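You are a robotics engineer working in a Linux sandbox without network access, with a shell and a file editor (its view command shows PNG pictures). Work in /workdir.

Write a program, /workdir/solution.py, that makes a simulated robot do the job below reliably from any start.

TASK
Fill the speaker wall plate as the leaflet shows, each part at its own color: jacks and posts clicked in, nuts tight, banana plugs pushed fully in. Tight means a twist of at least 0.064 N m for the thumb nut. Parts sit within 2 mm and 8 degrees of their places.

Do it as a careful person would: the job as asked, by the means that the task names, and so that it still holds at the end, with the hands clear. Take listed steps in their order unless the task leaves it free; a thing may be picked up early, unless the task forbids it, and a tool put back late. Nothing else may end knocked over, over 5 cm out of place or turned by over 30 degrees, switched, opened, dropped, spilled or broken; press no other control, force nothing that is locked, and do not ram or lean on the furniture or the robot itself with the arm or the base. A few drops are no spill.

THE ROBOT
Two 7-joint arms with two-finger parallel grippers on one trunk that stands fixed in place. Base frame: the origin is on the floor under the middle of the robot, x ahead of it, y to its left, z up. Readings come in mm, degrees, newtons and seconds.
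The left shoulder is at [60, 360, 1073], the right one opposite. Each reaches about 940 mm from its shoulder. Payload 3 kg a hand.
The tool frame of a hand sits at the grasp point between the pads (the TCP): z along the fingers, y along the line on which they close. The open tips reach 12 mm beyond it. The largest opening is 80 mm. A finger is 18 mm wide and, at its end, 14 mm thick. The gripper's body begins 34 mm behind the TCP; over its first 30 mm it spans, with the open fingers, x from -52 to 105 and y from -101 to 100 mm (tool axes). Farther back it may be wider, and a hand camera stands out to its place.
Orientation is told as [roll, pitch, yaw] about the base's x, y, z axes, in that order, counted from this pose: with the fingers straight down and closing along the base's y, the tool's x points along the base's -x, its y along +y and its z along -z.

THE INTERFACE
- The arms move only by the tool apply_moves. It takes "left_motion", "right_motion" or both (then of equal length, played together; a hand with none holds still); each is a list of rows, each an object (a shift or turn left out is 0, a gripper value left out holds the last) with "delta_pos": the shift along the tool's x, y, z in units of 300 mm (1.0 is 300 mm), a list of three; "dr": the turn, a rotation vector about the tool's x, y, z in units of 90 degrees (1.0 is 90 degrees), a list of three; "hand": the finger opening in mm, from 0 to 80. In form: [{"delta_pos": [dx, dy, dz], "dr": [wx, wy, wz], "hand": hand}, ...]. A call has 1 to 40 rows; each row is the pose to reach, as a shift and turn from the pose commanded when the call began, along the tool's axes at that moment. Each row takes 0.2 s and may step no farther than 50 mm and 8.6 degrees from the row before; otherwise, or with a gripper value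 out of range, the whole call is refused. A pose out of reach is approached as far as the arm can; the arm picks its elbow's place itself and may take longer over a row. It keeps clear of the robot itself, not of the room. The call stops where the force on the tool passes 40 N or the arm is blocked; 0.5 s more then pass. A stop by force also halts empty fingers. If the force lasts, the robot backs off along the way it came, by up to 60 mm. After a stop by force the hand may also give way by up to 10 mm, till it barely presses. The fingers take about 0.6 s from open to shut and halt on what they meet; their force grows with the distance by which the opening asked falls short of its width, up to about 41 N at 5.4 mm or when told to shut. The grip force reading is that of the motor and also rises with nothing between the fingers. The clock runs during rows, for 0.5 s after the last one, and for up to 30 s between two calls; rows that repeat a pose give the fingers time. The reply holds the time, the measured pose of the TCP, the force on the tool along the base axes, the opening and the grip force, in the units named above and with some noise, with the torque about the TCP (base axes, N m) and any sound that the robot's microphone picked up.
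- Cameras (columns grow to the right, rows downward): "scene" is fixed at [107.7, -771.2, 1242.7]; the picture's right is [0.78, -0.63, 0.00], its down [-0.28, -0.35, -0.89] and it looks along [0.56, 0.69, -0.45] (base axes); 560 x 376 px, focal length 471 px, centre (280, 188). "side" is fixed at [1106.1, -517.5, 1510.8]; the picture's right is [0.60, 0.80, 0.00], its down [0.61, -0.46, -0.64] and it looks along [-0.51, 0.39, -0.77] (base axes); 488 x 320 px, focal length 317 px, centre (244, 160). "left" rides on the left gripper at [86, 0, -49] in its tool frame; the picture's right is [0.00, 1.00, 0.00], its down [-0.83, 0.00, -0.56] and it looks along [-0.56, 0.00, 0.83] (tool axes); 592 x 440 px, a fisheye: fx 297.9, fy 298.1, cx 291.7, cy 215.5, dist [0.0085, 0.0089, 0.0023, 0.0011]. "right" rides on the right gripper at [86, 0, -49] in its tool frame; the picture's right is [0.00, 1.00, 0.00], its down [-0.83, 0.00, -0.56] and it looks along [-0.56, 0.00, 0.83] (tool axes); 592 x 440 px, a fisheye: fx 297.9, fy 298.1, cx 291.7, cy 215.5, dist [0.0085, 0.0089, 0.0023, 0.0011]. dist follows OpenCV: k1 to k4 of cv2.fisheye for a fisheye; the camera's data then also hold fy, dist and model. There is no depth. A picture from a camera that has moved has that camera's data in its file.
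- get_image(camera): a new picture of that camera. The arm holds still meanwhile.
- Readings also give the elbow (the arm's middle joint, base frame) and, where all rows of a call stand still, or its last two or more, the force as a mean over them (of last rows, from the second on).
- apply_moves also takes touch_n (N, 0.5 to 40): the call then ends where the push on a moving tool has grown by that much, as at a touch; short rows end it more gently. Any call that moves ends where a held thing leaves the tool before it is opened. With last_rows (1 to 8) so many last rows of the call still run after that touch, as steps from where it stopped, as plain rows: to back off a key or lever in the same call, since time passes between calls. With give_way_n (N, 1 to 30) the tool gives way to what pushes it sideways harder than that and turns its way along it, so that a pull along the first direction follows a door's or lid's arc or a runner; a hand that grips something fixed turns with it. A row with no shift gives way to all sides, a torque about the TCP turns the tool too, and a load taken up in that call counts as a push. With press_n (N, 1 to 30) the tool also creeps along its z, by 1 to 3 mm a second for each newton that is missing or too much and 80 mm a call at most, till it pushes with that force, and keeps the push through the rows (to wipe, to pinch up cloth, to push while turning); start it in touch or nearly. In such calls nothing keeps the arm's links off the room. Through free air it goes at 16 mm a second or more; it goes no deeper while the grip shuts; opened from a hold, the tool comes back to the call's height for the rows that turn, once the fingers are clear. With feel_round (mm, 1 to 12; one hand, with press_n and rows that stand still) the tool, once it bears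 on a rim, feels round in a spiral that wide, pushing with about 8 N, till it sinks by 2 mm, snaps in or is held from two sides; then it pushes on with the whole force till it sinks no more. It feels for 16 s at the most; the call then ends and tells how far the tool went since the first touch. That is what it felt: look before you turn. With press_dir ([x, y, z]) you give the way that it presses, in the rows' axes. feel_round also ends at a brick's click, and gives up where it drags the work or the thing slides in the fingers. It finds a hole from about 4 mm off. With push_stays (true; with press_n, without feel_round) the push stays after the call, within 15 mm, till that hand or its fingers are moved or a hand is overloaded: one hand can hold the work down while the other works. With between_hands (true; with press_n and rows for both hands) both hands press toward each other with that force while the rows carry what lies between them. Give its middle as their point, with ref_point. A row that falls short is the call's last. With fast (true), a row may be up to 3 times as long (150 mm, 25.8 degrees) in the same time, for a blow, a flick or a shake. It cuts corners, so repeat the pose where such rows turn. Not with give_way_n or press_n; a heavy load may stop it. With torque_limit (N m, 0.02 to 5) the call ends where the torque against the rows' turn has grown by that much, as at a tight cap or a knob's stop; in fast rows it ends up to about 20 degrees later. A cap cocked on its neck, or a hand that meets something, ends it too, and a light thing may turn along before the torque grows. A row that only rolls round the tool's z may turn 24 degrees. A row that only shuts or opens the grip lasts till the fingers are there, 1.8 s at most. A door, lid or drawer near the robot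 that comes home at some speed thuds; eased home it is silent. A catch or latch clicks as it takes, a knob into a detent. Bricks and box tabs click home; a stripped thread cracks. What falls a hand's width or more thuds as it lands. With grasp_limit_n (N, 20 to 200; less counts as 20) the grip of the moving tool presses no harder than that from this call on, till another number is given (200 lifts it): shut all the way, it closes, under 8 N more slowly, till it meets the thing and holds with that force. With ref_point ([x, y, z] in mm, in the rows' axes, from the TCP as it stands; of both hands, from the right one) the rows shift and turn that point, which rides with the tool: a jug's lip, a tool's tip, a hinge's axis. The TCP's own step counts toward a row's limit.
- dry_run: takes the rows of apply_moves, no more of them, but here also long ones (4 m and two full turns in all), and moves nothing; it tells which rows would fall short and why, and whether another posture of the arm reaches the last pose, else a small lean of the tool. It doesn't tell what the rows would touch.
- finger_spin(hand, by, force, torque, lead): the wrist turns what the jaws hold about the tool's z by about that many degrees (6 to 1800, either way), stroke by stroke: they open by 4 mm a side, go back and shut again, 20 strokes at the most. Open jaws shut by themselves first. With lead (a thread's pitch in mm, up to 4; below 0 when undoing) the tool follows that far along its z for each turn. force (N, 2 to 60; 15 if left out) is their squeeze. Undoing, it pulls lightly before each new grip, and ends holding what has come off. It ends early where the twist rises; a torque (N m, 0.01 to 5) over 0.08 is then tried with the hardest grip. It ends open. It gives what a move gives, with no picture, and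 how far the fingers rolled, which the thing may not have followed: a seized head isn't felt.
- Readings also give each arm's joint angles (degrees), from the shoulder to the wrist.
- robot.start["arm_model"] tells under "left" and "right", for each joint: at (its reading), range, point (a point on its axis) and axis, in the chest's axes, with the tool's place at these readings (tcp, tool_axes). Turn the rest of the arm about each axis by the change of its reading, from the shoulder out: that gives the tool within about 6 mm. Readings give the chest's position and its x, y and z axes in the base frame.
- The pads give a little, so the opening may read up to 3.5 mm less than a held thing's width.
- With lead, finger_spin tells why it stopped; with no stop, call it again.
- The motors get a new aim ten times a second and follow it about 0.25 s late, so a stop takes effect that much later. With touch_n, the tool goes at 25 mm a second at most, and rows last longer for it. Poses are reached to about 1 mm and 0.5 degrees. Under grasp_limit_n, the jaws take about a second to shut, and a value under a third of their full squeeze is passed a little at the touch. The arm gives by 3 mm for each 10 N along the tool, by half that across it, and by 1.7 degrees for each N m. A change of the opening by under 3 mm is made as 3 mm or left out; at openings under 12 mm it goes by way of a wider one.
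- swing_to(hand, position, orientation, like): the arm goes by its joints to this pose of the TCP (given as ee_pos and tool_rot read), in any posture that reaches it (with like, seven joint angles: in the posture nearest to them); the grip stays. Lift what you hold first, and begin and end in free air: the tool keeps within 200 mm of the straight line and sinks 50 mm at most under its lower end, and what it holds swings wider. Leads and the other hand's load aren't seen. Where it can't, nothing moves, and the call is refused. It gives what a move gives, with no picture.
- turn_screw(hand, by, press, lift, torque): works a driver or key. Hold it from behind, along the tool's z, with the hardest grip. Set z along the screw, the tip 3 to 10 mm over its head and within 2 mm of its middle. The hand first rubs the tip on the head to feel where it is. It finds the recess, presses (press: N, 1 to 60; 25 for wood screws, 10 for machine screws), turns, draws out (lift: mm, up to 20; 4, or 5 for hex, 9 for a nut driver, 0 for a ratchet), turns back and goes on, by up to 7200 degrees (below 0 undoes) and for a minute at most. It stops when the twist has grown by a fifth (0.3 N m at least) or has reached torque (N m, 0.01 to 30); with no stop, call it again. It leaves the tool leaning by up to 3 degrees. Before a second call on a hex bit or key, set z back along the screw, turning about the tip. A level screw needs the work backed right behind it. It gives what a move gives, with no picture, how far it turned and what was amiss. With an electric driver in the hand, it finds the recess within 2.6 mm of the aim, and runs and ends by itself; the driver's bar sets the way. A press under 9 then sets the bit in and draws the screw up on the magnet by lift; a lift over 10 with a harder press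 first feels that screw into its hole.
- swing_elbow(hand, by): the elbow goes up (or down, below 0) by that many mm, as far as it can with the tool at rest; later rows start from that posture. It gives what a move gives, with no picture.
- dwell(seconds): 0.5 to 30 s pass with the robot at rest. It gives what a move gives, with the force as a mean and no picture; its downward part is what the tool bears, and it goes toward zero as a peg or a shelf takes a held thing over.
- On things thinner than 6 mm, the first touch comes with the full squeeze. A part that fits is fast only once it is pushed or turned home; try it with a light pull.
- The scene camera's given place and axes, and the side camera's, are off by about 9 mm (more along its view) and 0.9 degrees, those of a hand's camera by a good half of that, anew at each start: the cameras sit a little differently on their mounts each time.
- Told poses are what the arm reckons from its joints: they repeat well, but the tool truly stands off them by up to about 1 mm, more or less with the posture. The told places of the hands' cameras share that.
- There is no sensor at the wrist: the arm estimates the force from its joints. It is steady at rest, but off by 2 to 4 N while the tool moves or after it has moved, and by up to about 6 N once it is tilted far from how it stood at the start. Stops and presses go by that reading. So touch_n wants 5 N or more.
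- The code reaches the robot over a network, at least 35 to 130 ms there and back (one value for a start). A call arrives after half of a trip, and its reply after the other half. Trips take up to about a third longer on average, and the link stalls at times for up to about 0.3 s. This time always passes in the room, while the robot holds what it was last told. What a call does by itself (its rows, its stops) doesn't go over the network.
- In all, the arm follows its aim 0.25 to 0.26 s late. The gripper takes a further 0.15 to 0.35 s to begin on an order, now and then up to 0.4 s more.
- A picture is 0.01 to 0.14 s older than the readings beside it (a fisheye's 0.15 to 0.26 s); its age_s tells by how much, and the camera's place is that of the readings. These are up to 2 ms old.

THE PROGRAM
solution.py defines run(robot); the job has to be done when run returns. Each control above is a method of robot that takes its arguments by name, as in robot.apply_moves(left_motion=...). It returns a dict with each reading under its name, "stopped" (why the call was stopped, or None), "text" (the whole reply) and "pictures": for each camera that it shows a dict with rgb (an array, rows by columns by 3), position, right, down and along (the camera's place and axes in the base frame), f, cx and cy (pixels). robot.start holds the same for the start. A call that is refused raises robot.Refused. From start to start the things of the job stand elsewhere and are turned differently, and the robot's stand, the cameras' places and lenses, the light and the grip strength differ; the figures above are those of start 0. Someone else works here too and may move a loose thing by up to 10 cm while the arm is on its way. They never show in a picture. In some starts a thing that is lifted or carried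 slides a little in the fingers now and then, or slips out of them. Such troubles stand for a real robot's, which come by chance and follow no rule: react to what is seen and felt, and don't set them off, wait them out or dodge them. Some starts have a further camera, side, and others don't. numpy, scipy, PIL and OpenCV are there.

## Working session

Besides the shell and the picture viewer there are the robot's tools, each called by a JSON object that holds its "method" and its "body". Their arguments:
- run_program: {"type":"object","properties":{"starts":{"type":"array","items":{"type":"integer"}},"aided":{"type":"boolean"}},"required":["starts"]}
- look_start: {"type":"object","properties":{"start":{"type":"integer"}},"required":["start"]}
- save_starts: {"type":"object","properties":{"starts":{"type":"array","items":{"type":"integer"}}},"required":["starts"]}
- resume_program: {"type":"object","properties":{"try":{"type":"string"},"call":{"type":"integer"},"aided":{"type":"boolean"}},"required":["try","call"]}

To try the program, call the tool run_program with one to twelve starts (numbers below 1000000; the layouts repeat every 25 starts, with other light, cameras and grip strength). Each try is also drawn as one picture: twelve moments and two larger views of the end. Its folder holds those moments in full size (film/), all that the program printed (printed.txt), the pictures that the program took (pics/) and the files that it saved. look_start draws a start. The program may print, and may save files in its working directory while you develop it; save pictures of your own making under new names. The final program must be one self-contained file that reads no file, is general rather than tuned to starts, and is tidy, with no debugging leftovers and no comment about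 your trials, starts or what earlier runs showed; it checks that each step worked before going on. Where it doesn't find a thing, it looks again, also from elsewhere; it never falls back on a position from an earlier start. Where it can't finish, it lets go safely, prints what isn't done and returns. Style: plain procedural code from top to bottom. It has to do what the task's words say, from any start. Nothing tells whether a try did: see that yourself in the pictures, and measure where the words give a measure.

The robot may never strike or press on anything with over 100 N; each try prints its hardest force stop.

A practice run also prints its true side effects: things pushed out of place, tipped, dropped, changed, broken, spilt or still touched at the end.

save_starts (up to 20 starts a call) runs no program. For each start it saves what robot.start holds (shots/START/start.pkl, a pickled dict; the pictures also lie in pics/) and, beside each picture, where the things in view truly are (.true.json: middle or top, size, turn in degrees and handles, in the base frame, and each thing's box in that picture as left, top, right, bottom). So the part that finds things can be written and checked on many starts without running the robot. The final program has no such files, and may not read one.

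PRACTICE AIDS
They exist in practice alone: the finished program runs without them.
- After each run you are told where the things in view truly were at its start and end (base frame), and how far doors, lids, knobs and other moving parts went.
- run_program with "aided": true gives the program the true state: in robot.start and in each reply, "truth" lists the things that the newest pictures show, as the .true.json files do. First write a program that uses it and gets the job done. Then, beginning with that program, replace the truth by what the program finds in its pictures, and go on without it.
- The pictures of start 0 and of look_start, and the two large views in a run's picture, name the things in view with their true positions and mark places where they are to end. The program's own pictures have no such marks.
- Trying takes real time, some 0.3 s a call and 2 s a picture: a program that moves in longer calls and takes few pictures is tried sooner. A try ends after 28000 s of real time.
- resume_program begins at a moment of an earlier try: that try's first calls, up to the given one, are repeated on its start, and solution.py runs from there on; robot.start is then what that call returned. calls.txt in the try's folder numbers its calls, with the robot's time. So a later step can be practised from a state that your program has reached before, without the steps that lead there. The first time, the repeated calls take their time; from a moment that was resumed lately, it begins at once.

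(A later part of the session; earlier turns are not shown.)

```bash
cd /workdir && ls && wc -l src/* && cat build.py && cat dev/debug.py && cat dev/x_mini.py dev/x_nut.py
```

```text
build.py
dev
mont.py
pics
runs
shots
solution.py
src
src_034
start0
up.py
v
  215 src/10_base.py
   32 src/15_hand.py
  233 src/20_sight.py
   63 src/30_plate.py
  236 src/40_parts.py
  194 src/50_arms.py
  159 src/55_survey.py
  201 src/60_plan.py
  137 src/70_handle.py
  211 src/80_fit.py
   93 src/90_run.py
 1774 total
"""build.py [final | dev [state.pkl] [stop-expression]]"""
import sys,glob,re,zlib,base64
mode=sys.argv[1] if len(sys.argv)>1 else 'dev'
text=''.join(open(f).read() for f in sorted(glob.glob('/workdir/src/*.py')))
if mode=='final':
    text=''.join(l for l in text.splitlines(True) if not l.rstrip().endswith('#D'))
else:
    text+=open('/workdir/dev/debug.py').read()
    for a in sys.argv[2:]:
        if a.endswith('.pkl'): text+='\nSTATE=%r\n'%base64.b64encode(zlib.compress(open(a,'rb').read())).decode()
        elif a.endswith('.py'): text+='\n'+open(a).read()
        elif a.isdigit(): text+='\nLIMIT=%s\nUNTIL=%d\n'%(a,__import__('time').time()+int(a)+200)
        else: text+='\nSTOP=%r\n'%a
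compile(text,'solution.py','exec')
open('/workdir/solution.py','w').write(text)
print(mode,len(text.splitlines()),'lines')


import time as _time, pickle as _pickle, base64 as _b64, traceback as _tb
np.set_printoptions(precision=2, suppress=True, linewidth=220)
_LOG = []
_T0 = _time.time()
_VIEWS = []
STATE = None
STOP = None
LIMIT = 3000


def note(job, *words):
    if not _LOG:
        _LOG.append(open("log.txt", "w"))
        print("began", _T0, file=_LOG[0])
    print(job.calls, "t%.0f/%.0f" % (job.reply.get("clock", 0), _time.time() - _T0), *words, file=_LOG[0], flush=True)


def note_move(job, arm, piece, opening, limits):
    r = job.reply
    extra = [l[:170] for l in r["text"].split("\n") if not l.startswith(("clock", "left_", "right_", "chest", "left joints", "right joints"))]
    note(job, "  mv", arm.name[0], len(piece), np.round(arm.p, 1), "e", np.round(arm.p - piece[-1][0], 1), "%.1f" % norm(turn_of(arm.R @ piece[-1][1].T)),
         "F", r[arm.name + "_contact_force"], "o", arm.opening, {k: v for k, v in limits.items() if k != "press_dir"} or "", extra or "")


def _flat(thing):
    return {k: v for k, v in vars(thing).items() if k not in ("skin", "solids", "rivals")}


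def note_view(job, arm, picture, view):
    truth = _LAST.get("truth")
    job.truth = truth
    _pickle.dump(dict(picture=picture, arm=arm.name, correction=arm.correction, light=arm.light, truth=truth, kit=(job.kit.p, job.kit.R) if job.kit else None,
                      arms=[dict(name=a.name, p=a.p, R=a.R, opening=a.opening, parked=a.parked, held=_flat(a.held) if a.held else None) for a in job.arms],
                      fitted=[_flat(p) for p in job.fitted], loose=[_flat(p) for p in job.loose], bulky=job.bulky,
                      joints=job.reply[arm.name + "_joint angles"]), open("v%04d.pkl" % job.calls, "wb"))


_LAST = {}
_CENTRE = {"post": 0.5, "nut": 8.6, "bushing": 0.95, "plug": 6.5, "jack": 0}


def _vs_truth(job, part):
    c = part.p + part.R[:, 2] * _CENTRE[part.kind]
    near = [t for t in (getattr(job, "truth", None) or []) if part.kind in t["name"] and norm(c - t["centre"]) < 30]
    if not near:
        return ""
    t = min(near, key=lambda t: norm(c - t["centre"]))
    return "| true off %s tilt %s yaw %s" % (np.round(np.array(t["centre"]) - c, 1), t["tilt"], wrap(t["yaw"] + 180))


def note_parts(job, tag, parts):
    for p in parts:
        note(job, tag, NAMES[p.colour], p.kind, np.round((p.p - job.kit.p) @ job.kit.R, 1), "tilt %.0f head %.0f" % (angle_between(Z, p.R[:, 2]), heading(p.R[:, 2] if abs(p.R[2, 2]) < .9 else p.R[:, 0])),
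             "share %.2f match %.2f" % (p.share, p.match), _vs_truth(job, p) if tag != "survey" else "")


def note_option(job, o):
    if o:
        note(job, "option", o.arm.name, NAMES[o.part.colour], o.part.kind, o.style, o.then, np.round(o.p), "lean %.0f twist %.0f open %.0f/%.0f cost %.1f room %.0f" % (
            angle_between(-Z, o.R[:, 2]), twist_of(o.arm, o.p, o.R), o.opening, o.width, o.cost, o.room))


def note_held(job, holder, view, seen):
    new = relative(seen, holder.p, holder.R)
    note(job, "held", seen.kind, "match %.2f" % seen.match, "shift", new.p - holder.held.p, "turn", turn_of(new.R @ holder.held.R.T), "tilt %.0f" % angle_between(Z, seen.R[:, 2]), _vs_truth(job, seen))


def note_step(job):
    robot, job.robot = job.robot, None
    reply, job.reply = job.reply, {k: v for k, v in job.reply.items() if k != "pictures"}
    for p in job.loose + job.fitted + [a.held for a in job.arms if a.held]:
        vars(p).pop("rivals", None)
    _pickle.dump(job, open("s%04d.pkl" % job.calls, "wb"))
    job.robot = robot
    note(job, "STEP goals", len(job.goals or ()), "held", [a.held and (a.held.kind, a.held.then) for a in job.arms])
    if STOP and eval(STOP):
        raise SystemExit("stopped for debugging")


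def note_end(job):
    note(job, "END", job.goals and len(job.goals))


class _Spy:
    def __init__(self, robot):
        self._robot = robot

    def __getattr__(self, name):
        thing = getattr(self._robot, name)
        if name in ("apply_moves", "get_image", "dry_run", "dwell") and (_time.time() - _T0 > LIMIT or _time.time() > UNTIL):
            raise SystemExit("stopped by the real-time guard")
        if name != "get_image":
            return thing

        def spy(**arguments):
            reply = thing(**arguments)
            truth = reply.get("truth")
            _LAST["truth"] = truth.get("things", truth) if isinstance(truth, dict) else truth
            return reply
        return spy


def restored(job):
    robot = job.robot
    if STATE:
        job = _pickle.loads(__import__("zlib").decompress(_b64.b64decode(STATE)))
    job.robot = _Spy(robot)
    return job


_run = run


def run(robot):
    try:
        if STATE:
            globals()["new_job"] = lambda robot: Record(robot=robot)
        _run(robot)
    except SystemExit as e:
        print(e)
    except Exception:
        print(_tb.format_exc()[-1500:])
_gb = get_bearings
def get_bearings(job):
    first = job.goals is None
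    _gb(job)
    if first:
        hole = POST_HOLES[int(job.kit.p[0] / 50 + job.kit.p[1] / -50) % 4]
        job.goals = [g for g in job.goals if g.kind != "jack" and g.hole == hole]
def _truth(job, arm, p, tag):
    look(job, arm)
    note(job, "   T", tag, [(t["name"][:5], t["centre"][2], t["yaw"], t["tilt"]) for t in job.truth if np.hypot(*(np.array(t["centre"]) - p)[:2]) < 6])
def _tz(job, arm, tag, n=2):
    v = []
    for _ in range(n):
        r = call(job, "dwell", seconds=0.5); v.append(float(arm.torque[2]))
    note(job, "   Tz", tag, v, "F", r[arm.name + "_contact_force"], "rot", r[arm.name + "_tool_rot"], "grip", r[arm.name + "_grasp_force"], "o", arm.opening, "z", arm.p[2])
    return np.mean(v)
def tighten(job, goal):
    arm, p, excess = feel_top(job, goal)
    heights = [excess]
    while len(heights) < 10 and (len(heights) < 3 or heights[-3] - heights[-1] > 0.6):
        heights.append(rub_down(job, arm, p, heights[-1])); _truth(job, arm, p, "rub")
    lift(job, arm, 6)
    play(job, arm, rolling(*arm.aim, twist_of(arm, *arm.aim) - 8, 23), 25)
    for depth, force, angle in ((4.8, 20, 16), (4.8, 20, 16), (7, 20, 16), (7, 20, 16), (10, 20, 16), (10, 20, 8), (4.8, 20, 30)):
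        q = p + (heights[-1] - depth) * Z
        home_in(job, arm, q, oriented(heading(p - arm.shoulder) + 8))
        _tz(job, arm, "before", 1)
        grip(job, arm, 0, force); a = _tz(job, arm, "shut")
        play(job, arm, rolling(*arm.aim, angle, 3)); b = _tz(job, arm, "turned")
        grip(job, arm, 25); c = _tz(job, arm, "open")
        _truth(job, arm, p, "depth %s force %s angle %s: %.2f %.2f" % (depth, force, angle, b - a, b - c))
        if job.sounds[-1:] == ["pop"]: break
    lift(job, arm, 35)
```

```bash
cd /workdir && cat src/10_base.py src/15_hand.py src/50_arms.py
```

```text
"""Fills a speaker wall plate: jacks, bushings, binding posts, thumb nuts, banana plugs.

Lengths are in mm, angles in degrees, forces in N. A pose is a point p and a matrix R
whose columns are the axes, both in the robot's base frame.
"""
import functools
import heapq
import itertools
import math
import re
from types import SimpleNamespace as Record

import cv2
import numpy as np
from scipy import ndimage
from scipy.optimize import least_squares
from scipy.spatial.transform import Rotation

# ------------------------------------------------------------------ geometry

X, Y, Z = np.eye(3)
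EYE = np.eye(3)
DOWN = np.diag([-1.0, 1.0, -1.0])
norm = np.linalg.norm
cv2.setNumThreads(1)


def unit(v):
    return v / np.sqrt((v * v).sum(-1, keepdims=True) + 1e-24)


def cross(a, b):
    return a[..., [1, 2, 0]] * b[..., [2, 0, 1]] - a[..., [2, 0, 1]] * b[..., [1, 2, 0]]


def turn(vector):
    """The matrix of a rotation vector."""
    return cv2.Rodrigues(np.radians(vector, dtype=float))[0]


def turn_of(R):
    """The rotation vector of a matrix."""
    return Rotation.from_matrix(R).as_rotvec(degrees=True)


def turn_between(R, other_R):
    return math.degrees(math.acos(max(-1, min(1, (np.vdot(R, other_R) - 1) / 2))))


def axes_from(x, z):
    z = unit(z)
    x = unit(x - z * (x @ z))
    return np.array([x, cross(z, x), z]).T


def heading(v):
    return math.degrees(math.atan2(v[1], v[0]))


def wrap(angle):
    return (angle + 180) % 360 - 180


def level(v):
    return v * [1, 1, 0]


def angle_between(a, b):
    return math.degrees(math.acos(max(-1, min(1, a @ b / math.sqrt((a @ a) * (b @ b))))))


# ------------------------------------------------------------------ the things of the job

OTHER, WHITE, BLACK, RED, GOLD, GREEN, PURPLE, BLUE, WOOD, LIT_WOOD, INK, HOLE, SHINE, TABLE = range(14)
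NAMES = {WHITE: "white", BLACK: "black", RED: "red", GREEN: "green", PURPLE: "purple", BLUE: "blue"}


def box(z0, z1, half_x, half_y, colour=OTHER, x=0.0, y=0.0):
    return Record(round=False, colour=colour, centre=np.array([x, y, (z0 + z1) / 2]),
                  half=np.array([half_x, half_y, (z1 - z0) / 2]))


def rod(z0, z1, radius, colour=OTHER, x=0.0, y=0.0):
    solid = box(z0, z1, radius, radius, colour, x, y)
    solid.round = True
    return solid


def body(solids, p, R):
    return Record(solids=solids, p=np.array(p, float), R=R)


# The kit, in its own frame: the origin is on the table under the middle of the plate.
PLATE_TOP = 44.5
JACK_HOLES = [(0, 0), (33, 0), (-33, 0)]
POST_HOLES = [(24, -52), (-24, -52), (24, 52), (-24, 52)]
PLATE = [box(38, PLATE_TOP, 57, 81.5, WHITE, 4)]
MARKS = ([rod(PLATE_TOP, PLATE_TOP + 0.02, 14.25, INK, x, y) for x, y in POST_HOLES]
         + [rod(PLATE_TOP, PLATE_TOP + 0.04, 12.05, WHITE, x, y) for x, y in POST_HOLES]
         + [box(PLATE_TOP, PLATE_TOP + 0.02, 6.9, 2.9, INK, x, y)
            for x, _ in JACK_HOLES for y in (-16, 16)])
OPENINGS = ([rod(PLATE_TOP, PLATE_TOP + 0.06, 7.1, HOLE, x, y) for x, y in POST_HOLES]
            + [box(PLATE_TOP, PLATE_TOP + 0.06, 8.3, 7.4, HOLE, x, y) for x, y in JACK_HOLES])
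CRADLE = [box(0, 10, 66, 115, WOOD, 4), box(10, 38, 66, 14.5, WOOD, 4, 83.5), box(10, 38, 66, 14.5, WOOD, 4, -83.5)]
RACKS = {"bushing": box(0, 9, 16.3, 95, WOOD, -85.6, 250), "post": box(0, 19.3, 16.3, 95, WOOD, -10.4, 250),
         "jack": box(0, 11, 18.4, 75, WOOD, 64.3, 230), "plug": box(0, 19.3, 16.3, 95, WOOD, 24.4, -250)}
SLOTS = {"bushing": [(-85.6, 181 + 46 * i) for i in range(4)], "post": [(-10.6, 181 + 46 * i) for i in range(4)],
         "jack": [(64.3, 182.5 + 47.5 * i) for i in range(3)], "plug": [(24.4, -181 - 46 * i) for i in range(4)]}
RACK_HOLES = ([rod(9, 9.06, 7.5, HOLE, *slot) for slot in SLOTS["bushing"]]
              + [rod(19.3, 19.36, 4.3, HOLE, *slot) for slot in SLOTS["post"]]
              + [box(11, 11.06, 9.3, 8.4, HOLE, *slot) for slot in SLOTS["jack"]])
RACK_TOPS = [box(2 * rack.half[2], 2 * rack.half[2] + 0.03, *rack.half[:2], LIT_WOOD, *rack.centre[:2])
             for rack in RACKS.values()]
FIXTURES = PLATE + CRADLE + list(RACKS.values())


def jack_shape(colour):
    solids = [box(-17, 0, 8.05, 7.1, colour), box(0, 7.9, 10.4, 9.1, colour)]
    if colour == BLUE:
        return solids + [box(7.9, 7.95, 3.7, 5.5, HOLE)]
    return solids + [rod(7.9, 16.2, 4.1, WHITE) if colour == GREEN else rod(7.9, 16, 3.6, GOLD)]


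def post_shape(colour):
    return [rod(-21.6, 0, 3.4, GOLD), rod(0, 9.2, 8.6, colour), rod(9.2, 22.5, 3.8, GOLD), rod(22.5, 22.55, 2.2, HOLE)]


def bushing_shape(colour):
    return [rod(-6.2, 0, 6.2, colour), rod(0, 7.8, 10.65, colour), rod(7.8, 7.85, 3.9, HOLE)]


def nut_shape(colour):
    return [rod(0, 15.8, 8.75, colour), rod(15.8, 16.5, 8.6, SHINE), rod(16.5, 16.55, 3.6, HOLE)]


def plug_shape(colour):
    return [rod(-19, 0, 2, GOLD), rod(0, 5, 5, GOLD), rod(5, 32, 6.2, colour)]


# The kinds of parts, in the leaflet's order. A part's origin lies on its axis, at the shoulder on which
# it rests when it is home, and z points to its top.
#   tilts: how it can rest on the table.     in_rack: the origin's height when it stands in its rack.
#   neck, waist: fingers hold it above the neck to put it in, and below the waist to hand it over.
#   seat: the origin's height over the plate when it is home. Counted from there, it meets its opening
#   at entry, is safely in at inside, and slides down to rest without force.
KINDS = {
    "jack": Record(shape=jack_shape, tilts=(0, 84, 180), in_rack=17.2, neck=4, waist=-1,
                   seat=0, entry=17.5, inside=11, rest=6.3),
    "bushing": Record(shape=bushing_shape, tilts=(0, 56, 90, 180), in_rack=9, neck=1.5, waist=-0.5,
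                      seat=0, entry=6.2, inside=2.5, rest=0),
    "post": Record(shape=post_shape, tilts=(90,), in_rack=22, neck=11.3, waist=9,
                   seat=8.4, entry=22, inside=15, rest=2),
    "nut": Record(shape=nut_shape, tilts=(0, 90, 180), in_rack=None, neck=7, waist=6,
                  seat=17.9, entry=13.5, inside=7, rest=3),
    "plug": Record(shape=plug_shape, tilts=(90,), in_rack=20, neck=17, waist=15,
                   seat=35, entry=19, inside=10, rest=0),
}


def skin(solid, spacing):
    """Points all over a solid's surface."""
    steps = [np.linspace(-1, 1, 2 * math.ceil(half / spacing) + 1) for half in solid.half]
    points = np.array([point for point in itertools.product(*steps) if max(map(abs, point)) == 1])
    if solid.round:
        points[:, :2] = unit(points[:, :2]) * np.abs(points[:, :2]).max(1, keepdims=True)
    return solid.centre + points * solid.half


@functools.lru_cache(None)
def model_of(kind, colour):
    solids = KINDS[kind].shape(colour)
    return Record(kind=kind, colour=colour, solids=solids, skin=np.vstack([skin(solid, 2) for solid in solids]))


def part_at(kind, colour, p, R):
    return placed(model_of(kind, colour), p, R)


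def placed(thing, p, R):
    return Record(**{**vars(thing), "p": np.array(p, float), "R": R})


def carried(thing, p, R):
    """A thing whose pose is given in the frame p, R, with its pose in the base frame."""
    return placed(thing, p + R @ thing.p, R @ thing.R)


def relative(thing, p, R):
    """A thing with its pose in the frame p, R."""
    return placed(thing, (thing.p - p) @ R, R.T @ thing.R)


def overhang(solids, up):
    """How far the solids reach below their origin, given the way up in their frame."""
    return max(solid.half[2] * abs(up[2]) - solid.centre @ up
               + (solid.half[0] * norm(up[:2]) if solid.round else solid.half[:2] @ np.abs(up[:2]))
               for solid in solids)


def middle_of(part):
    """The middle of the part's widest solid."""
    return part.p + part.R @ max(part.solids, key=lambda solid: solid.half.prod()).centre


def distance_to(thing, points):
    """How far each point is from the thing; below 0 inside it."""
    local = (points - thing.p) @ thing.R
    nearest = np.full(len(points), np.inf)
    for solid in thing.solids:
        offset = np.abs(local - solid.centre)
        if solid.round:
            offset[:, :2] = np.hypot(offset[:, 0], offset[:, 1])[:, None] * [1, 0] - [0, 1e3]
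        beyond = offset - solid.half
        nearest = np.minimum(nearest, norm(np.maximum(beyond, 0), axis=1) + np.minimum(beyond.max(1), 0))
    return nearest


# ------------------------------------------------------------------ the hand's shape

TIP = 12.3  # how far the finger tips reach beyond the tool point
PAD = 9  # half the width of a finger
WRIST = 207  # how far the wrist lies behind the tool point
PALM = [box(-115, -35, 26, 101), box(-84, -44, 13, 17, x=-40), box(-85, -44, 18, 14, x=95),
        box(-125, -80, 35, 14, x=60), rod(-260, -105, 48), rod(-290, -150, 62, x=-30)]
FINGER = [box(-6.5, TIP, PAD, 7, y=7), box(-20, -6.5, 10, 10, y=12), box(-35, -20, 10.5, 13, y=18)]
PALM_POINTS = np.vstack([skin(solid, 13 if solid.half.max() < 110 and not solid.round else 30) for solid in PALM])
FINGER_POINTS = np.vstack([skin(solid, spacing) for solid, spacing in zip(FINGER, (3.5, 7, 7))])


def hand_shape(opening):
    return PALM + [Record(**{**vars(solid), "centre": (solid.centre + opening / 2 * Y) * [1, side, 1]})
                   for solid in FINGER for side in (1, -1)]


def clearance(p, R, opening, things, floor):
    """How much room the hand has to spare in this pose, among the things and over the floor."""
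    finger = FINGER_POINTS + opening / 2 * Y
    room = np.inf
    for points, needed in ((np.vstack([finger, finger * [1, -1, 1]]), 0.8), (PALM_POINTS, 4)):
        points = points @ R.T + p
        low, high = points.min(0) - 50, points.max(0) + 50
        gaps = [distance_to(thing, points).min() for thing in things
                if not hasattr(thing, "kind") or ((thing.p > low) & (thing.p < high)).all()]
        room = min(room, min(gaps, default=np.inf) - needed)
        if points[:, 2].min() < floor + needed:
            return -math.inf
    return room


# ------------------------------------------------------------------ moving the arms

CRUISE = 180  # the tool point's height over the table on its way
LONGEST_STRETCH = 717
WIDEST_TWIST = 175
STIFFNESS = 2.0  # N for each mm that the aim lies beyond a blocked tool


class Setback(Exception):
    """A step did not work out. The message tells what was seen or felt."""


def take_readings(job, reply):
    job.sounds += re.findall("snap|pop", reply["text"].partition("heard")[2])
    for arm in job.arms:
        if arm.name + "_ee_pos" in reply:
            arm.p = np.array(reply[arm.name + "_ee_pos"], float)
            arm.R = Rotation.from_euler("xyz", reply[arm.name + "_tool_rot"], degrees=True).as_matrix() @ DOWN
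            arm.opening = reply[arm.name + "_opening"]
            arm.torque = np.array(reply[arm.name + "_torque"], float)
    job.reply = reply if "clock" in reply and "left_ee_pos" in reply else job.reply  #D


def call(job, control, **arguments):
    reply = getattr(job.robot, control)(**arguments)
    job.calls += 1  #D
    take_readings(job, reply)
    return reply


def twist_of(arm, p, R):
    """How far the wrist has to twist for this pose."""
    return wrap(heading((R[1, 1] - R[0, 0], -R[1, 0] - R[0, 1])) - heading(p - WRIST * R[:, 2] - arm.shoulder))


def attitude(arm, p, R):
    """The tool's lean from the vertical, and its yaw as the wrist gets to it."""
    lean = unit(cross(-Z, R[:, 2])) * angle_between(-Z, R[:, 2])
    return lean, heading(p - WRIST * R[:, 2] - arm.shoulder) + twist_of(arm, p, R)


def oriented(yaw, lean=(0, 0, 0)):
    return turn(lean) @ turn(yaw * Z) @ DOWN


def stretch(arm, p, R):
    """How far the arm is stretched out in this pose."""
    wrist = p - WRIST * R[:, 2] - arm.shoulder
    along = wrist @ R[:, 2]
    return math.hypot(math.sqrt(max(0, wrist @ wrist - along ** 2)) - 88, along)


def strain(arm, p, R):
    """How awkward the pose, and the way down to it, is for the arm; infinite beyond its reach."""
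    longest = max(stretch(arm, p, R), stretch(arm, p + 140 * Z, R))
    twist = abs(twist_of(arm, p, R))
    if longest > LONGEST_STRETCH or twist > WIDEST_TWIST:
        return math.inf
    return (0.12 * max(0, longest - 680) + 2 * max(0, longest - 708)
            + 0.01 * twist + 0.05 * max(0, twist - 110) + 0.5 * max(0, twist - 145))


def glide(arm, start, end, step=45.0):
    """Poses from start to end, turning the way round that the wrist can."""
    (lean, yaw), (last_lean, last_yaw) = attitude(arm, *start), attitude(arm, *end)
    count = math.ceil(max(norm(end[0] - start[0]) / step, (norm(last_lean - lean) + abs(last_yaw - yaw)) / 8, 0.1))
    return [(start[0] + (end[0] - start[0]) * t, oriented(yaw + (last_yaw - yaw) * t, lean + (last_lean - lean) * t))
            for t in np.arange(1, count + 1) / count]


def rows_for(arm, path, opening=None):
    p0, R0 = arm.aim
    rows, last = [], np.zeros(3)
    for p, R in path:
        spin = turn_of(R0.T @ R)
        last = spin * (1 - 360 / norm(spin)) if norm(spin - last) > 180 else spin
        rows.append({"delta_pos": ((p - p0) @ R0 / 300).tolist(), "dr": (last / 90).tolist()})
        if opening is not None:
            rows[-1]["hand"] = float(np.clip(opening, 0, 80))
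    return rows


def play(job, arm, path, opening=None, **limits):
    """Sends the tool through the poses. Tells whether it was stopped on the way."""
    for first in range(0, len(path), 30):
        piece = path[first:first + 30]
        reply = call(job, "apply_moves", **{arm.name + "_motion": rows_for(arm, piece, opening)}, **limits)
        note_move(job, arm, piece, opening, limits)  #D
        arm.parked = False
        if reply["stopped"] or "press_n" in limits or "out of reach" in reply["text"]:
            nearest = min([arm.aim, *piece], key=lambda pose: norm(pose[0] - arm.p))[1]
            arm.aim = arm.p, nearest if turn_between(nearest, arm.R) < 1.2 else arm.R
            return True
        arm.aim = piece[-1]
    return False


def fly(job, arm, corners, opening=None, step=45.0):
    """Moves the tool through free air by way of the corners, and checks that it arrives."""
    path = []
    for start, end in zip([arm.aim, *corners], corners):
        if norm(end[0] - start[0]) > 0.5 or turn_between(end[1], start[1]) > 0.5 or end is corners[-1]:
            path += glide(arm, start, end, step) + [end]
    stopped = play(job, arm, path, opening)
    p, R = arm.aim
    off, askew = arm.p - p, turn_of(arm.R @ R.T)
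    arrived = not stopped and norm(off) < 5 and norm(askew) < 2.5
    trust = 0.5 if arrived else 1
    arm.aim = p + trust * off, turn(trust * askew) @ R
    if not arrived:
        check_hold(job, arm)
        raise Setback(f"the {arm.name} arm did not get to {np.round(corners[-1][0])}")


def route(job, arm, p, R):
    """The corners of a way to the pose that leads over everything and keeps in front of the leaflet."""
    def raised(point):
        return point + max(0, job.kit.p[2] + CRUISE - point[2]) * Z

    def in_front(point):
        return raised(point) - max(0, (point - job.kit.p) @ job.kit.R[:, 0] - 120) * job.kit.R[:, 0]

    p0, R0 = arm.aim
    if norm(level(p - p0)) < 25 and turn_between(R, R0) < 30:
        return [(p, R)]
    return [(raised(p0), R0), (in_front(p0), R0), (in_front(p), R), (raised(p), R), (p, R)]


def travel(job, arm, p, R, opening=None):
    fly(job, arm, route(job, arm, p, R), opening)


def can_travel(job, arm, p, R):
    """Whether the arm gets to the pose, once the other one is out of its way."""
    park(job, other(job, arm))
    corners = route(job, arm, p, R)
    path = [pose for start, end in zip([arm.aim, *corners], corners) for pose in glide(arm, start, end, 200)[::-4][::-1]]
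    reply = job.robot.dry_run(**{arm.name + "_motion": rows_for(arm, path)})
    job.calls += 1  #D
    if "would fall short" in reply["text"]: note(job, "dry", reply["text"][:300])  #D
    return "would fall short" not in reply["text"]


def home_in(job, arm, p, R):
    """Brings the tool to a pose close by, and corrects what the joints' friction leaves."""
    for higher in (1.5, 1, 0.5, 0):
        fly(job, arm, [(p + higher * Z, R)], step=20)
        if norm(level(arm.p - p)) < 0.4:
            break


def shift(job, arm, offset, step=20.0, opening=None, **limits):
    """Moves the tool by an offset. Tells whether it was stopped."""
    p, R = arm.aim
    return play(job, arm, glide(arm, arm.aim, (p + offset, R), step), opening, **limits)


def grip(job, arm, opening, force=200):
    play(job, arm, [arm.aim], opening, grasp_limit_n=force)


def giving(arm, p, R, depth):
    """The aim that makes a tool which is blocked at p, R push straight down, depth times the arm's stiffness."""
    outward = unit(level(p - arm.shoulder))
    return p - depth * (Z + 0.3 * outward), turn(0.05 * depth * cross(Z, outward)) @ R


def push(job, arm, way, force):
    """Pushes straight down with this force on something that may yield by way, then lets up."""
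    p, R = arm.aim
    full = force / STIFFNESS
    path = [giving(arm, p - max(0, depth - full) * Z, R, min(depth, full))
            for depth in np.arange(1.5, way + full + 1.5, 1.5)]
    if not play(job, arm, path + path[-1:], touch_n=force + 4):
        play(job, arm, glide(arm, arm.aim, (arm.p, R), 5))


def park(job, arm):
    if not arm.parked:
        side = np.sign(arm.shoulder[1])
        travel(job, arm, np.array([380, 490 * side, job.kit.p[2] + 260]), oriented(0))
        arm.parked = True


def other(job, arm):
    return next(each for each in job.arms if each is not arm)


def check_hold(job, arm):
    if arm.held and arm.opening < 3:
        kind, arm.held, job.stale = arm.held.kind, None, True
        raise Setback(f"the {kind} is no longer between the fingers")
```

```bash
cd /workdir && cat src/60_plan.py src/70_handle.py
```

```text
# ------------------------------------------------------------------ planning grasps

STEEPEST_FIT = 21  # how far the tool may lean while it puts a part in
DETOUR = 32  # the cost of laying a part down on the way, in the scale on which holds are compared


def pad_reach(R, direction):
    """How far the pads of a tool so turned reach beyond the tool point in this direction."""
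    x, _, z = direction @ R
    return PAD * abs(x) + max(TIP * z, -6.5 * z)


def tool_turns(part, racked):
    """The ways to turn the tool over a part, each with how far its closing line is from being square to it."""
    axis = part.R[:, 2]
    standing = abs(axis[2]) > 0.9
    facing = heading(part.R[:, 0] if standing and (part.kind == "jack" or axis[2] ** 2 > 0.99) else axis)
    rolls = (0, -10, 10) if standing and part.kind != "jack" and not racked else (0,)
    for swing, lean, roll in itertools.product(range(0, 360, 15 if standing else 10), range(-40, 41, 8), rolls):
        R = turn((facing + swing) * Z) @ turn(lean * Y) @ turn(roll * X) @ DOWN
        closing = np.abs(R[:, 1] @ part.R)
        yield R, math.degrees(math.acos(min(1, max(closing[:2]) if part.kind == "jack" else norm(closing[:2]))))


def lowest(R, floor):
    """How low the tool point may be over the floor."""
    return floor + 2.2 + pad_reach(R, -Z) + 29 * abs(R[2, 1])


def square_holds(part, floor, racked):
    """Holds across the part's axis: the style, how ill it suits the part, and the tool's pose.

    By the "top", the part can be put in or stood up. By the "foot", it can be handed over.
    """
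    kind, axis = KINDS[part.kind], part.R[:, 2]
    for R, across in tool_turns(part, racked):
        slant = angle_between(-R[:, 2], axis)
        if slant < 45 and across < (6 if part.kind == "jack" else 18):
            style, p = "top", part.p + axis * (kind.neck + pad_reach(R, -axis))
        elif slant > 78 and across < 7 and R[:, 0] @ axis < 0.1:
            style, p = "foot", part.p + axis * (kind.waist - pad_reach(R, axis))
        else:
            continue
        yield style, across, p + max(0, lowest(R, floor) - p[2]) * Z, R


def rough_holds(part, floor, racked):
    """Holds in which a lying part can only be laid down elsewhere."""
    heights = (0, 5, 9.8) if part.kind == "jack" else (0,)
    for R, across in tool_turns(part, racked) if abs(part.R[2, 2]) < 0.9 else ():
        for aside, higher in itertools.product((0, -3.5, 3.5, -7, 7, -12, 12), heights):
            p = level(middle_of(part) + aside * unit(level(R[:, 0]))) + (lowest(R, floor) + higher) * Z
            yield "anyhow", min(across, 90 - across) + abs(aside) + higher, p, R


def between_pads(part, p, R):
    """The tool point that centres the fingers on the part, its width there, and the width to pass over."""
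    x, y, z = ((part.skin @ part.R.T + part.p - p) @ R).T
    gripped = (np.abs(x) < PAD - 0.5) & (z < TIP - 2)
    if gripped.sum() < 12:
        return None
    middle = (y[gripped].max() + y[gripped].min()) / 2
    passed = (np.abs(x) < PAD + 1.5) & (z < TIP + 0.9)
    return p + middle * R[:, 1], np.ptp(y[gripped]), 2 * np.abs(y[passed] - middle).max()


def placings(arm, held, p, R, yaws):
    """The tool's poses that bring the held part to p, R or turned by one of the yaws; the easiest first."""
    options = []
    for yaw in yaws:
        tool = turn(yaw * Z) @ R @ held.R.T
        options.append(Record(p=p - tool @ held.p, R=tool, yaw=yaw, cost=strain(arm, p - tool @ held.p, tool)))
    return sorted((option for option in options if option.cost < math.inf), key=lambda option: option.cost)


def seatings(job, arm, held, seat):
    return placings(arm, held, seat, job.kit.R, (0, 180) if held.kind == "jack" else range(0, 360, 20))


def seat_of(kit, goal):
    return kit.p + kit.R @ [*goal.hole, PLATE_TOP + KINDS[goal.kind].seat]


def open_goals(job, part):
    return [goal for goal in job.goals if (goal.kind, goal.colour) == (part.kind, part.colour)]


def fitting_cost(job, arm, held):
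    """How hard it is for the arm to put the part, held so, into one of its holes."""
    return min((option.cost for goal in open_goals(job, held)
                for option in seatings(job, arm, held, seat_of(job.kit, goal))[:1]), default=math.inf)


def in_hand(part, p, R, wide=False):
    """The part's pose in the tool's frame once the pads have squared it. A wide jack is held across its long side."""
    held = relative(part, p, R)
    axis = unit(held.R[:, 2] * [1, 0, 1])
    return placed(held, held.p * [1, 0, 1], axes_from(Y if wide else cross(Y, axis), axis))


def sequel(job, arm, part, style, p, R, known):
    """What can follow on this hold: "fit", "hand over" or "move", and how much work that is."""
    kind = KINDS[part.kind]
    if style == "top":
        wide = part.kind == "jack" and abs(R[:, 1] @ part.R[:, 0]) > 0.7
        held = in_hand(part, p, R, wide)
        slant = angle_between(-Z, held.R[:, 2])
        key = arm.name, wide, round(held.R[0, 2], 1)
        if key not in known:
            known[key] = fitting_cost(job, arm, held) if slant < STEEPEST_FIT else math.inf
        if known[key] < math.inf:
            return "fit", known[key] + 0.45 * slant + wide
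        return "move", 25 + 0.1 * slant if 0 in kind.tilts else math.inf
    if style == "foot":
        taker = other(job, arm)
        if taker.name not in known:
            known[taker.name] = fitting_cost(job, taker, placed(part, (kind.neck + TIP) * Z, DOWN))
        if known[taker.name] < math.inf:
            return "hand over", 10 + known[taker.name]
    return "move", DETOUR


def options_for(job, part, arms, holds):
    """The holds on a part that the arms can reach, each with its cost if nothing is in the way."""
    under = ground(job.kit, middle_of(part))
    on_kit = part.p[2] - overhang(part.solids, part.R[2]) > job.kit.p[2] + under - 3
    known = {}
    for style, skew, p, R in holds(part, job.kit.p[2] + under * on_kit, is_racked(job.kit, part)):
        for arm in arms:
            cost = strain(arm, p, R)
            if cost < math.inf:
                then, work = sequel(job, arm, part, style, p, R, known)
                cost += work + 0.5 * skew + 0.1 * angle_between(-Z, R[:, 2]) + job.doubt * job.chance.random()
                cost += 200 * max(0, 0.8 - part.share - part.match) + 0.01 * turn_between(R, arm.R)
                yield Record(arm=arm, part=part, style=style, then=then, p=p, R=R, cost=cost, opening=None)


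def with_room(job, option):
    """The option with the opening that suits the room around the part, and the cost of a tight fit; or None."""
    centred = between_pads(option.part, option.p, option.R)
    if not centred or centred[2] > 70:
        return None
    p, width, passed = centred
    things = [job.kit] + [part for part in job.fitted + job.loose if part is not option.part]
    fits = []
    for margin, cost in ((2, 6), (3.5, 2), (6, 0)):
        room = clearance(p, option.R, passed + 2 * margin, things, job.kit.p[2])
        if room < 0:
            break
        fits.append((cost + 2.5 * max(0, 2.5 - room), passed + 2 * margin))
    if not fits:
        return None
    cost, opening = min(fits)
    room = min(clearance(p + higher * Z, option.R, opening, job.bulky, 0) for higher in (0, 50, 140))
    if room < -14:
        return None
    cost += option.cost + 0.5 * max(0, 8 - room) + 4 * max(0, -room)
    cost += 12 * sum(norm(p - tried.p) < 3 and turn_between(option.R, tried.R) < 15 for tried in job.failures)
    return Record(**{**vars(option), "p": p, "width": width, "opening": opening, "cost": cost, "room": room})


def ranked_options(job, parts, arms):
    """The ways in which one of the arms has room to take one of the parts, the easiest first."""
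    queue, numbers = [], itertools.count()
    for holds, dearest in ((square_holds, DETOUR), (rough_holds, math.inf)):
        queue += [(option.cost, next(numbers), option) for part in parts
                  for option in options_for(job, part, arms, holds)]
        heapq.heapify(queue)
        while queue and queue[0][0] < dearest:
            option = heapq.heappop(queue)[2]
            if option.opening:
                yield option
            elif option := with_room(job, option):
                heapq.heappush(queue, (option.cost, next(numbers), option))


def first_in_reach(job, options):
    """The first of the options whose pose its arm gets to, or None. Skips the like of those that it doesn't."""
    refused = []
    for option in options:
        if all(option.arm is not each.arm or turn_between(option.R, each.R) > 12 or norm(option.p - each.p) > 8
               for each in refused):
            if can_travel(job, option.arm, option.p, option.R):
                return option
            refused.append(option)
        if len(refused) > 60:
            break
    return None


def free_spots(job):
    """Places on the bare table in front of the kit that both arms reach; the roomiest first."""
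    grid = level_grid(job.kit.p + job.kit.R @ [-140, 30, 0], 60, 240, 12, job.kit.R).reshape(-1, 3)
    local = (grid - job.kit.p) @ job.kit.R
    room = np.min([distance_to(thing, grid + 5 * Z) for thing in scenery(job)]
                  + [local[:, 0] - job.edges[0][0] - 10], 0)
    reach = np.array([max(stretch(arm, point, DOWN) for arm in job.arms) for point in grid])
    merit = np.minimum(room, 60) - 0.5 * np.maximum(reach - 670, 0) - 0.01 * reach
    return grid[np.argsort(-merit - job.doubt * job.chance.random(len(grid)))]


# ------------------------------------------------------------------ taking parts up and laying them down

def lift(job, arm, height, opening=None):
    fly(job, arm, [(arm.aim[0] + height * Z, arm.aim[1])], opening, step=15)


def reach_for(job, arm, p, step=4.0):
    """Moves the open fingers around a part. They stop at a touch, and then go back."""
    start = arm.aim
    if shift(job, arm, p - start[0], step, touch_n=8) and norm(arm.p - p) > 1.5:
        short = norm(arm.p - p)
        fly(job, arm, [start])
        raise Setback(f"the {arm.name} hand met something {short:.0f} mm before its aim")


def close_on(job, arm, part, style, width):
    """Shuts the fingers, first gently, and checks that they hold something of this width."""
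    opened = arm.opening
    grip(job, arm, 0, 20)
    found = arm.opening
    if found < 5 or (style != "anyhow" and abs(found - width) > 3.3):
        grip(job, arm, opened)
        raise Setback(f"the fingers closed to {found:.0f} mm on a {part.kind} of {width:.0f} mm")
    if style == "anyhow":
        arm.held = relative(part, arm.p, arm.R)
    else:
        grip(job, arm, 0)
        arm.held = in_hand(part, arm.p, arm.R, part.kind == "jack" and found > (18.8 if style == "top" else 15.4))
    arm.held.style, arm.held.resting = style, EYE if style == "top" else part.R


def let_go(job, arm):
    grip(job, arm, arm.opening + 8)
    arm.held = None


def take(job, parts):
    """Picks up whichever of the parts is easiest to get at, after a close look at it."""
    option = first_in_reach(job, ranked_options(job, parts, job.arms))
    note_option(job, option)  #D
    if not option:
        job.stale = True
        raise Setback(f"there is no way to take hold of the {parts[0].kind}")
    arm, views = option.arm, []
    for height in (135, 65):
        travel(job, arm, option.p + height * Z, option.R, option.opening)
        views.append(look(job, arm))
    part = find_again(job, option.part, views)
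    option = first_in_reach(job, ranked_options(job, [part], [arm]))
    note_option(job, option)  #D
    if not option:
        raise Setback(f"the {arm.name} hand finds no hold on the {part.kind}")
    travel(job, arm, option.p + 30 * Z, option.R, option.opening)
    job.failures.append(option)
    reach_for(job, arm, option.p)
    close_on(job, arm, part, option.style, option.width)
    job.failures.pop()
    arm.held.then = option.then
    job.loose = [each for each in job.loose if each is not part]
    lift(job, arm, 45)
    check_hold(job, arm)


def sight_held(job, holder, view):
    """Corrects the held part's pose in the fingers by a view of it."""
    check_hold(job, holder)
    sideways = 0.4 if view.arm is holder else 0.8
    seen = settle(carried(holder.held, holder.p, holder.R), [view], (1, sideways, 0.6, 0.2, 2, 0.2),
                  (6, 4, 3, 2, 1.5), frame=holder.R)
    note_held(job, holder, view, seen)  #D
    holder.held = relative(seen, holder.p, holder.R)


def hand_over(job, giver):
    """Shows the held part's top to the other hand, which takes it from there."""
    taker, kind = other(job, giver), KINDS[giver.held.kind]
    slant = angle_between(-Z, giver.held.R[:, 2])
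    side, rise = np.sign(taker.shoulder[1]) * Y, math.radians(90 - slant / 2)
    up = side * math.cos(rise) + Z * math.sin(rise)
    place = np.array([np.clip(job.kit.p[0] - 150, 400, 520), 0, job.kit.p[2] + 125 + 0.7 * (slant - 90)])
    park(job, taker)
    travel(job, giver, place, axes_from(-up, up * [1, 1, -1]))
    part = carried(giver.held, giver.p, giver.R)
    width = 2 * max(solid.half[1] for solid in part.solids if solid.centre[2] + solid.half[2] > kind.neck)
    travel(job, taker, part.p + (kind.neck + TIP + 55) * up, axes_from(-X, -up), width + 14)
    sight_held(job, giver, look(job, taker))
    part = carried(giver.held, giver.p, giver.R)
    up = part.R[:, 2]
    p, R = part.p + (kind.neck + TIP + 0.7) * up, axes_from(-X, -up)
    fly(job, taker, [(p + 20 * up, R)])
    try:
        reach_for(job, taker, p, 3)
        close_on(job, taker, part, "top", width)
    except Setback:
        fly(job, taker, [(p + 55 * up, R)])
        raise
    taker.held.then = "fit"
    let_go(job, giver)
    fly(job, giver, [(giver.aim[0] - 55 * giver.aim[1][:, 2], giver.aim[1])], step=20)
    park(job, giver)
    check_hold(job, taker)


def resting_places(job, held):
    """Where and how the held part can be left: its origin, its axes and the yaws to choose from."""
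    if held.style == "top" and 0 not in KINDS[held.kind].tilts:
        return [(p, EYE, range(0, 360, 20)) for p in rack_places(job.kit, held.kind)
                if all(norm(part.p - p) > 25 for part in job.loose)]
    part = placed(held, np.zeros(3), held.resting)
    origin = overhang(part.solids, part.R[2]) * Z
    yaws = np.arange(-60, 61, 20) - heading(part.R[:, 2]) if abs(part.R[2, 2]) < 0.9 else range(0, 360, 20)
    return [(spot + origin, part.R, yaws) for spot in free_spots(job)[:60]]


def set_down(job, arm):
    """Leaves the held part where there is room to take it up in a better way."""
    held, things = arm.held, [job.kit, *job.bulky, *job.fitted, *job.loose]
    options = (option for p, R, yaws in resting_places(job, held) for option in placings(arm, held, p, R, yaws)[:3]
               if clearance(option.p + 2 * Z, option.R, arm.opening + 8, things, job.kit.p[2]) > 0
               and can_travel(job, arm, option.p, option.R))
    option = next(options, None)
    if not option:
        raise Setback(f"there is no room to set the {held.kind} down")
    travel(job, arm, option.p + 25 * Z, option.R)
    check_hold(job, arm)
    if held.style == "top" and 0 not in KINDS[held.kind].tilts:
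        if lower_into(job, arm, option.p + option.R @ held.p, option.R @ held.R, 19, 10) > 10:
            raise Setback(f"the {held.kind} does not go into its rack")
    else:
        shift(job, arm, -32 * Z, 2.5, touch_n=6)
    part = carried(held, arm.p, arm.R)
    part.share = part.match = 1
    let_go(job, arm)
    job.loose.append(part)
    lift(job, arm, 45)
```

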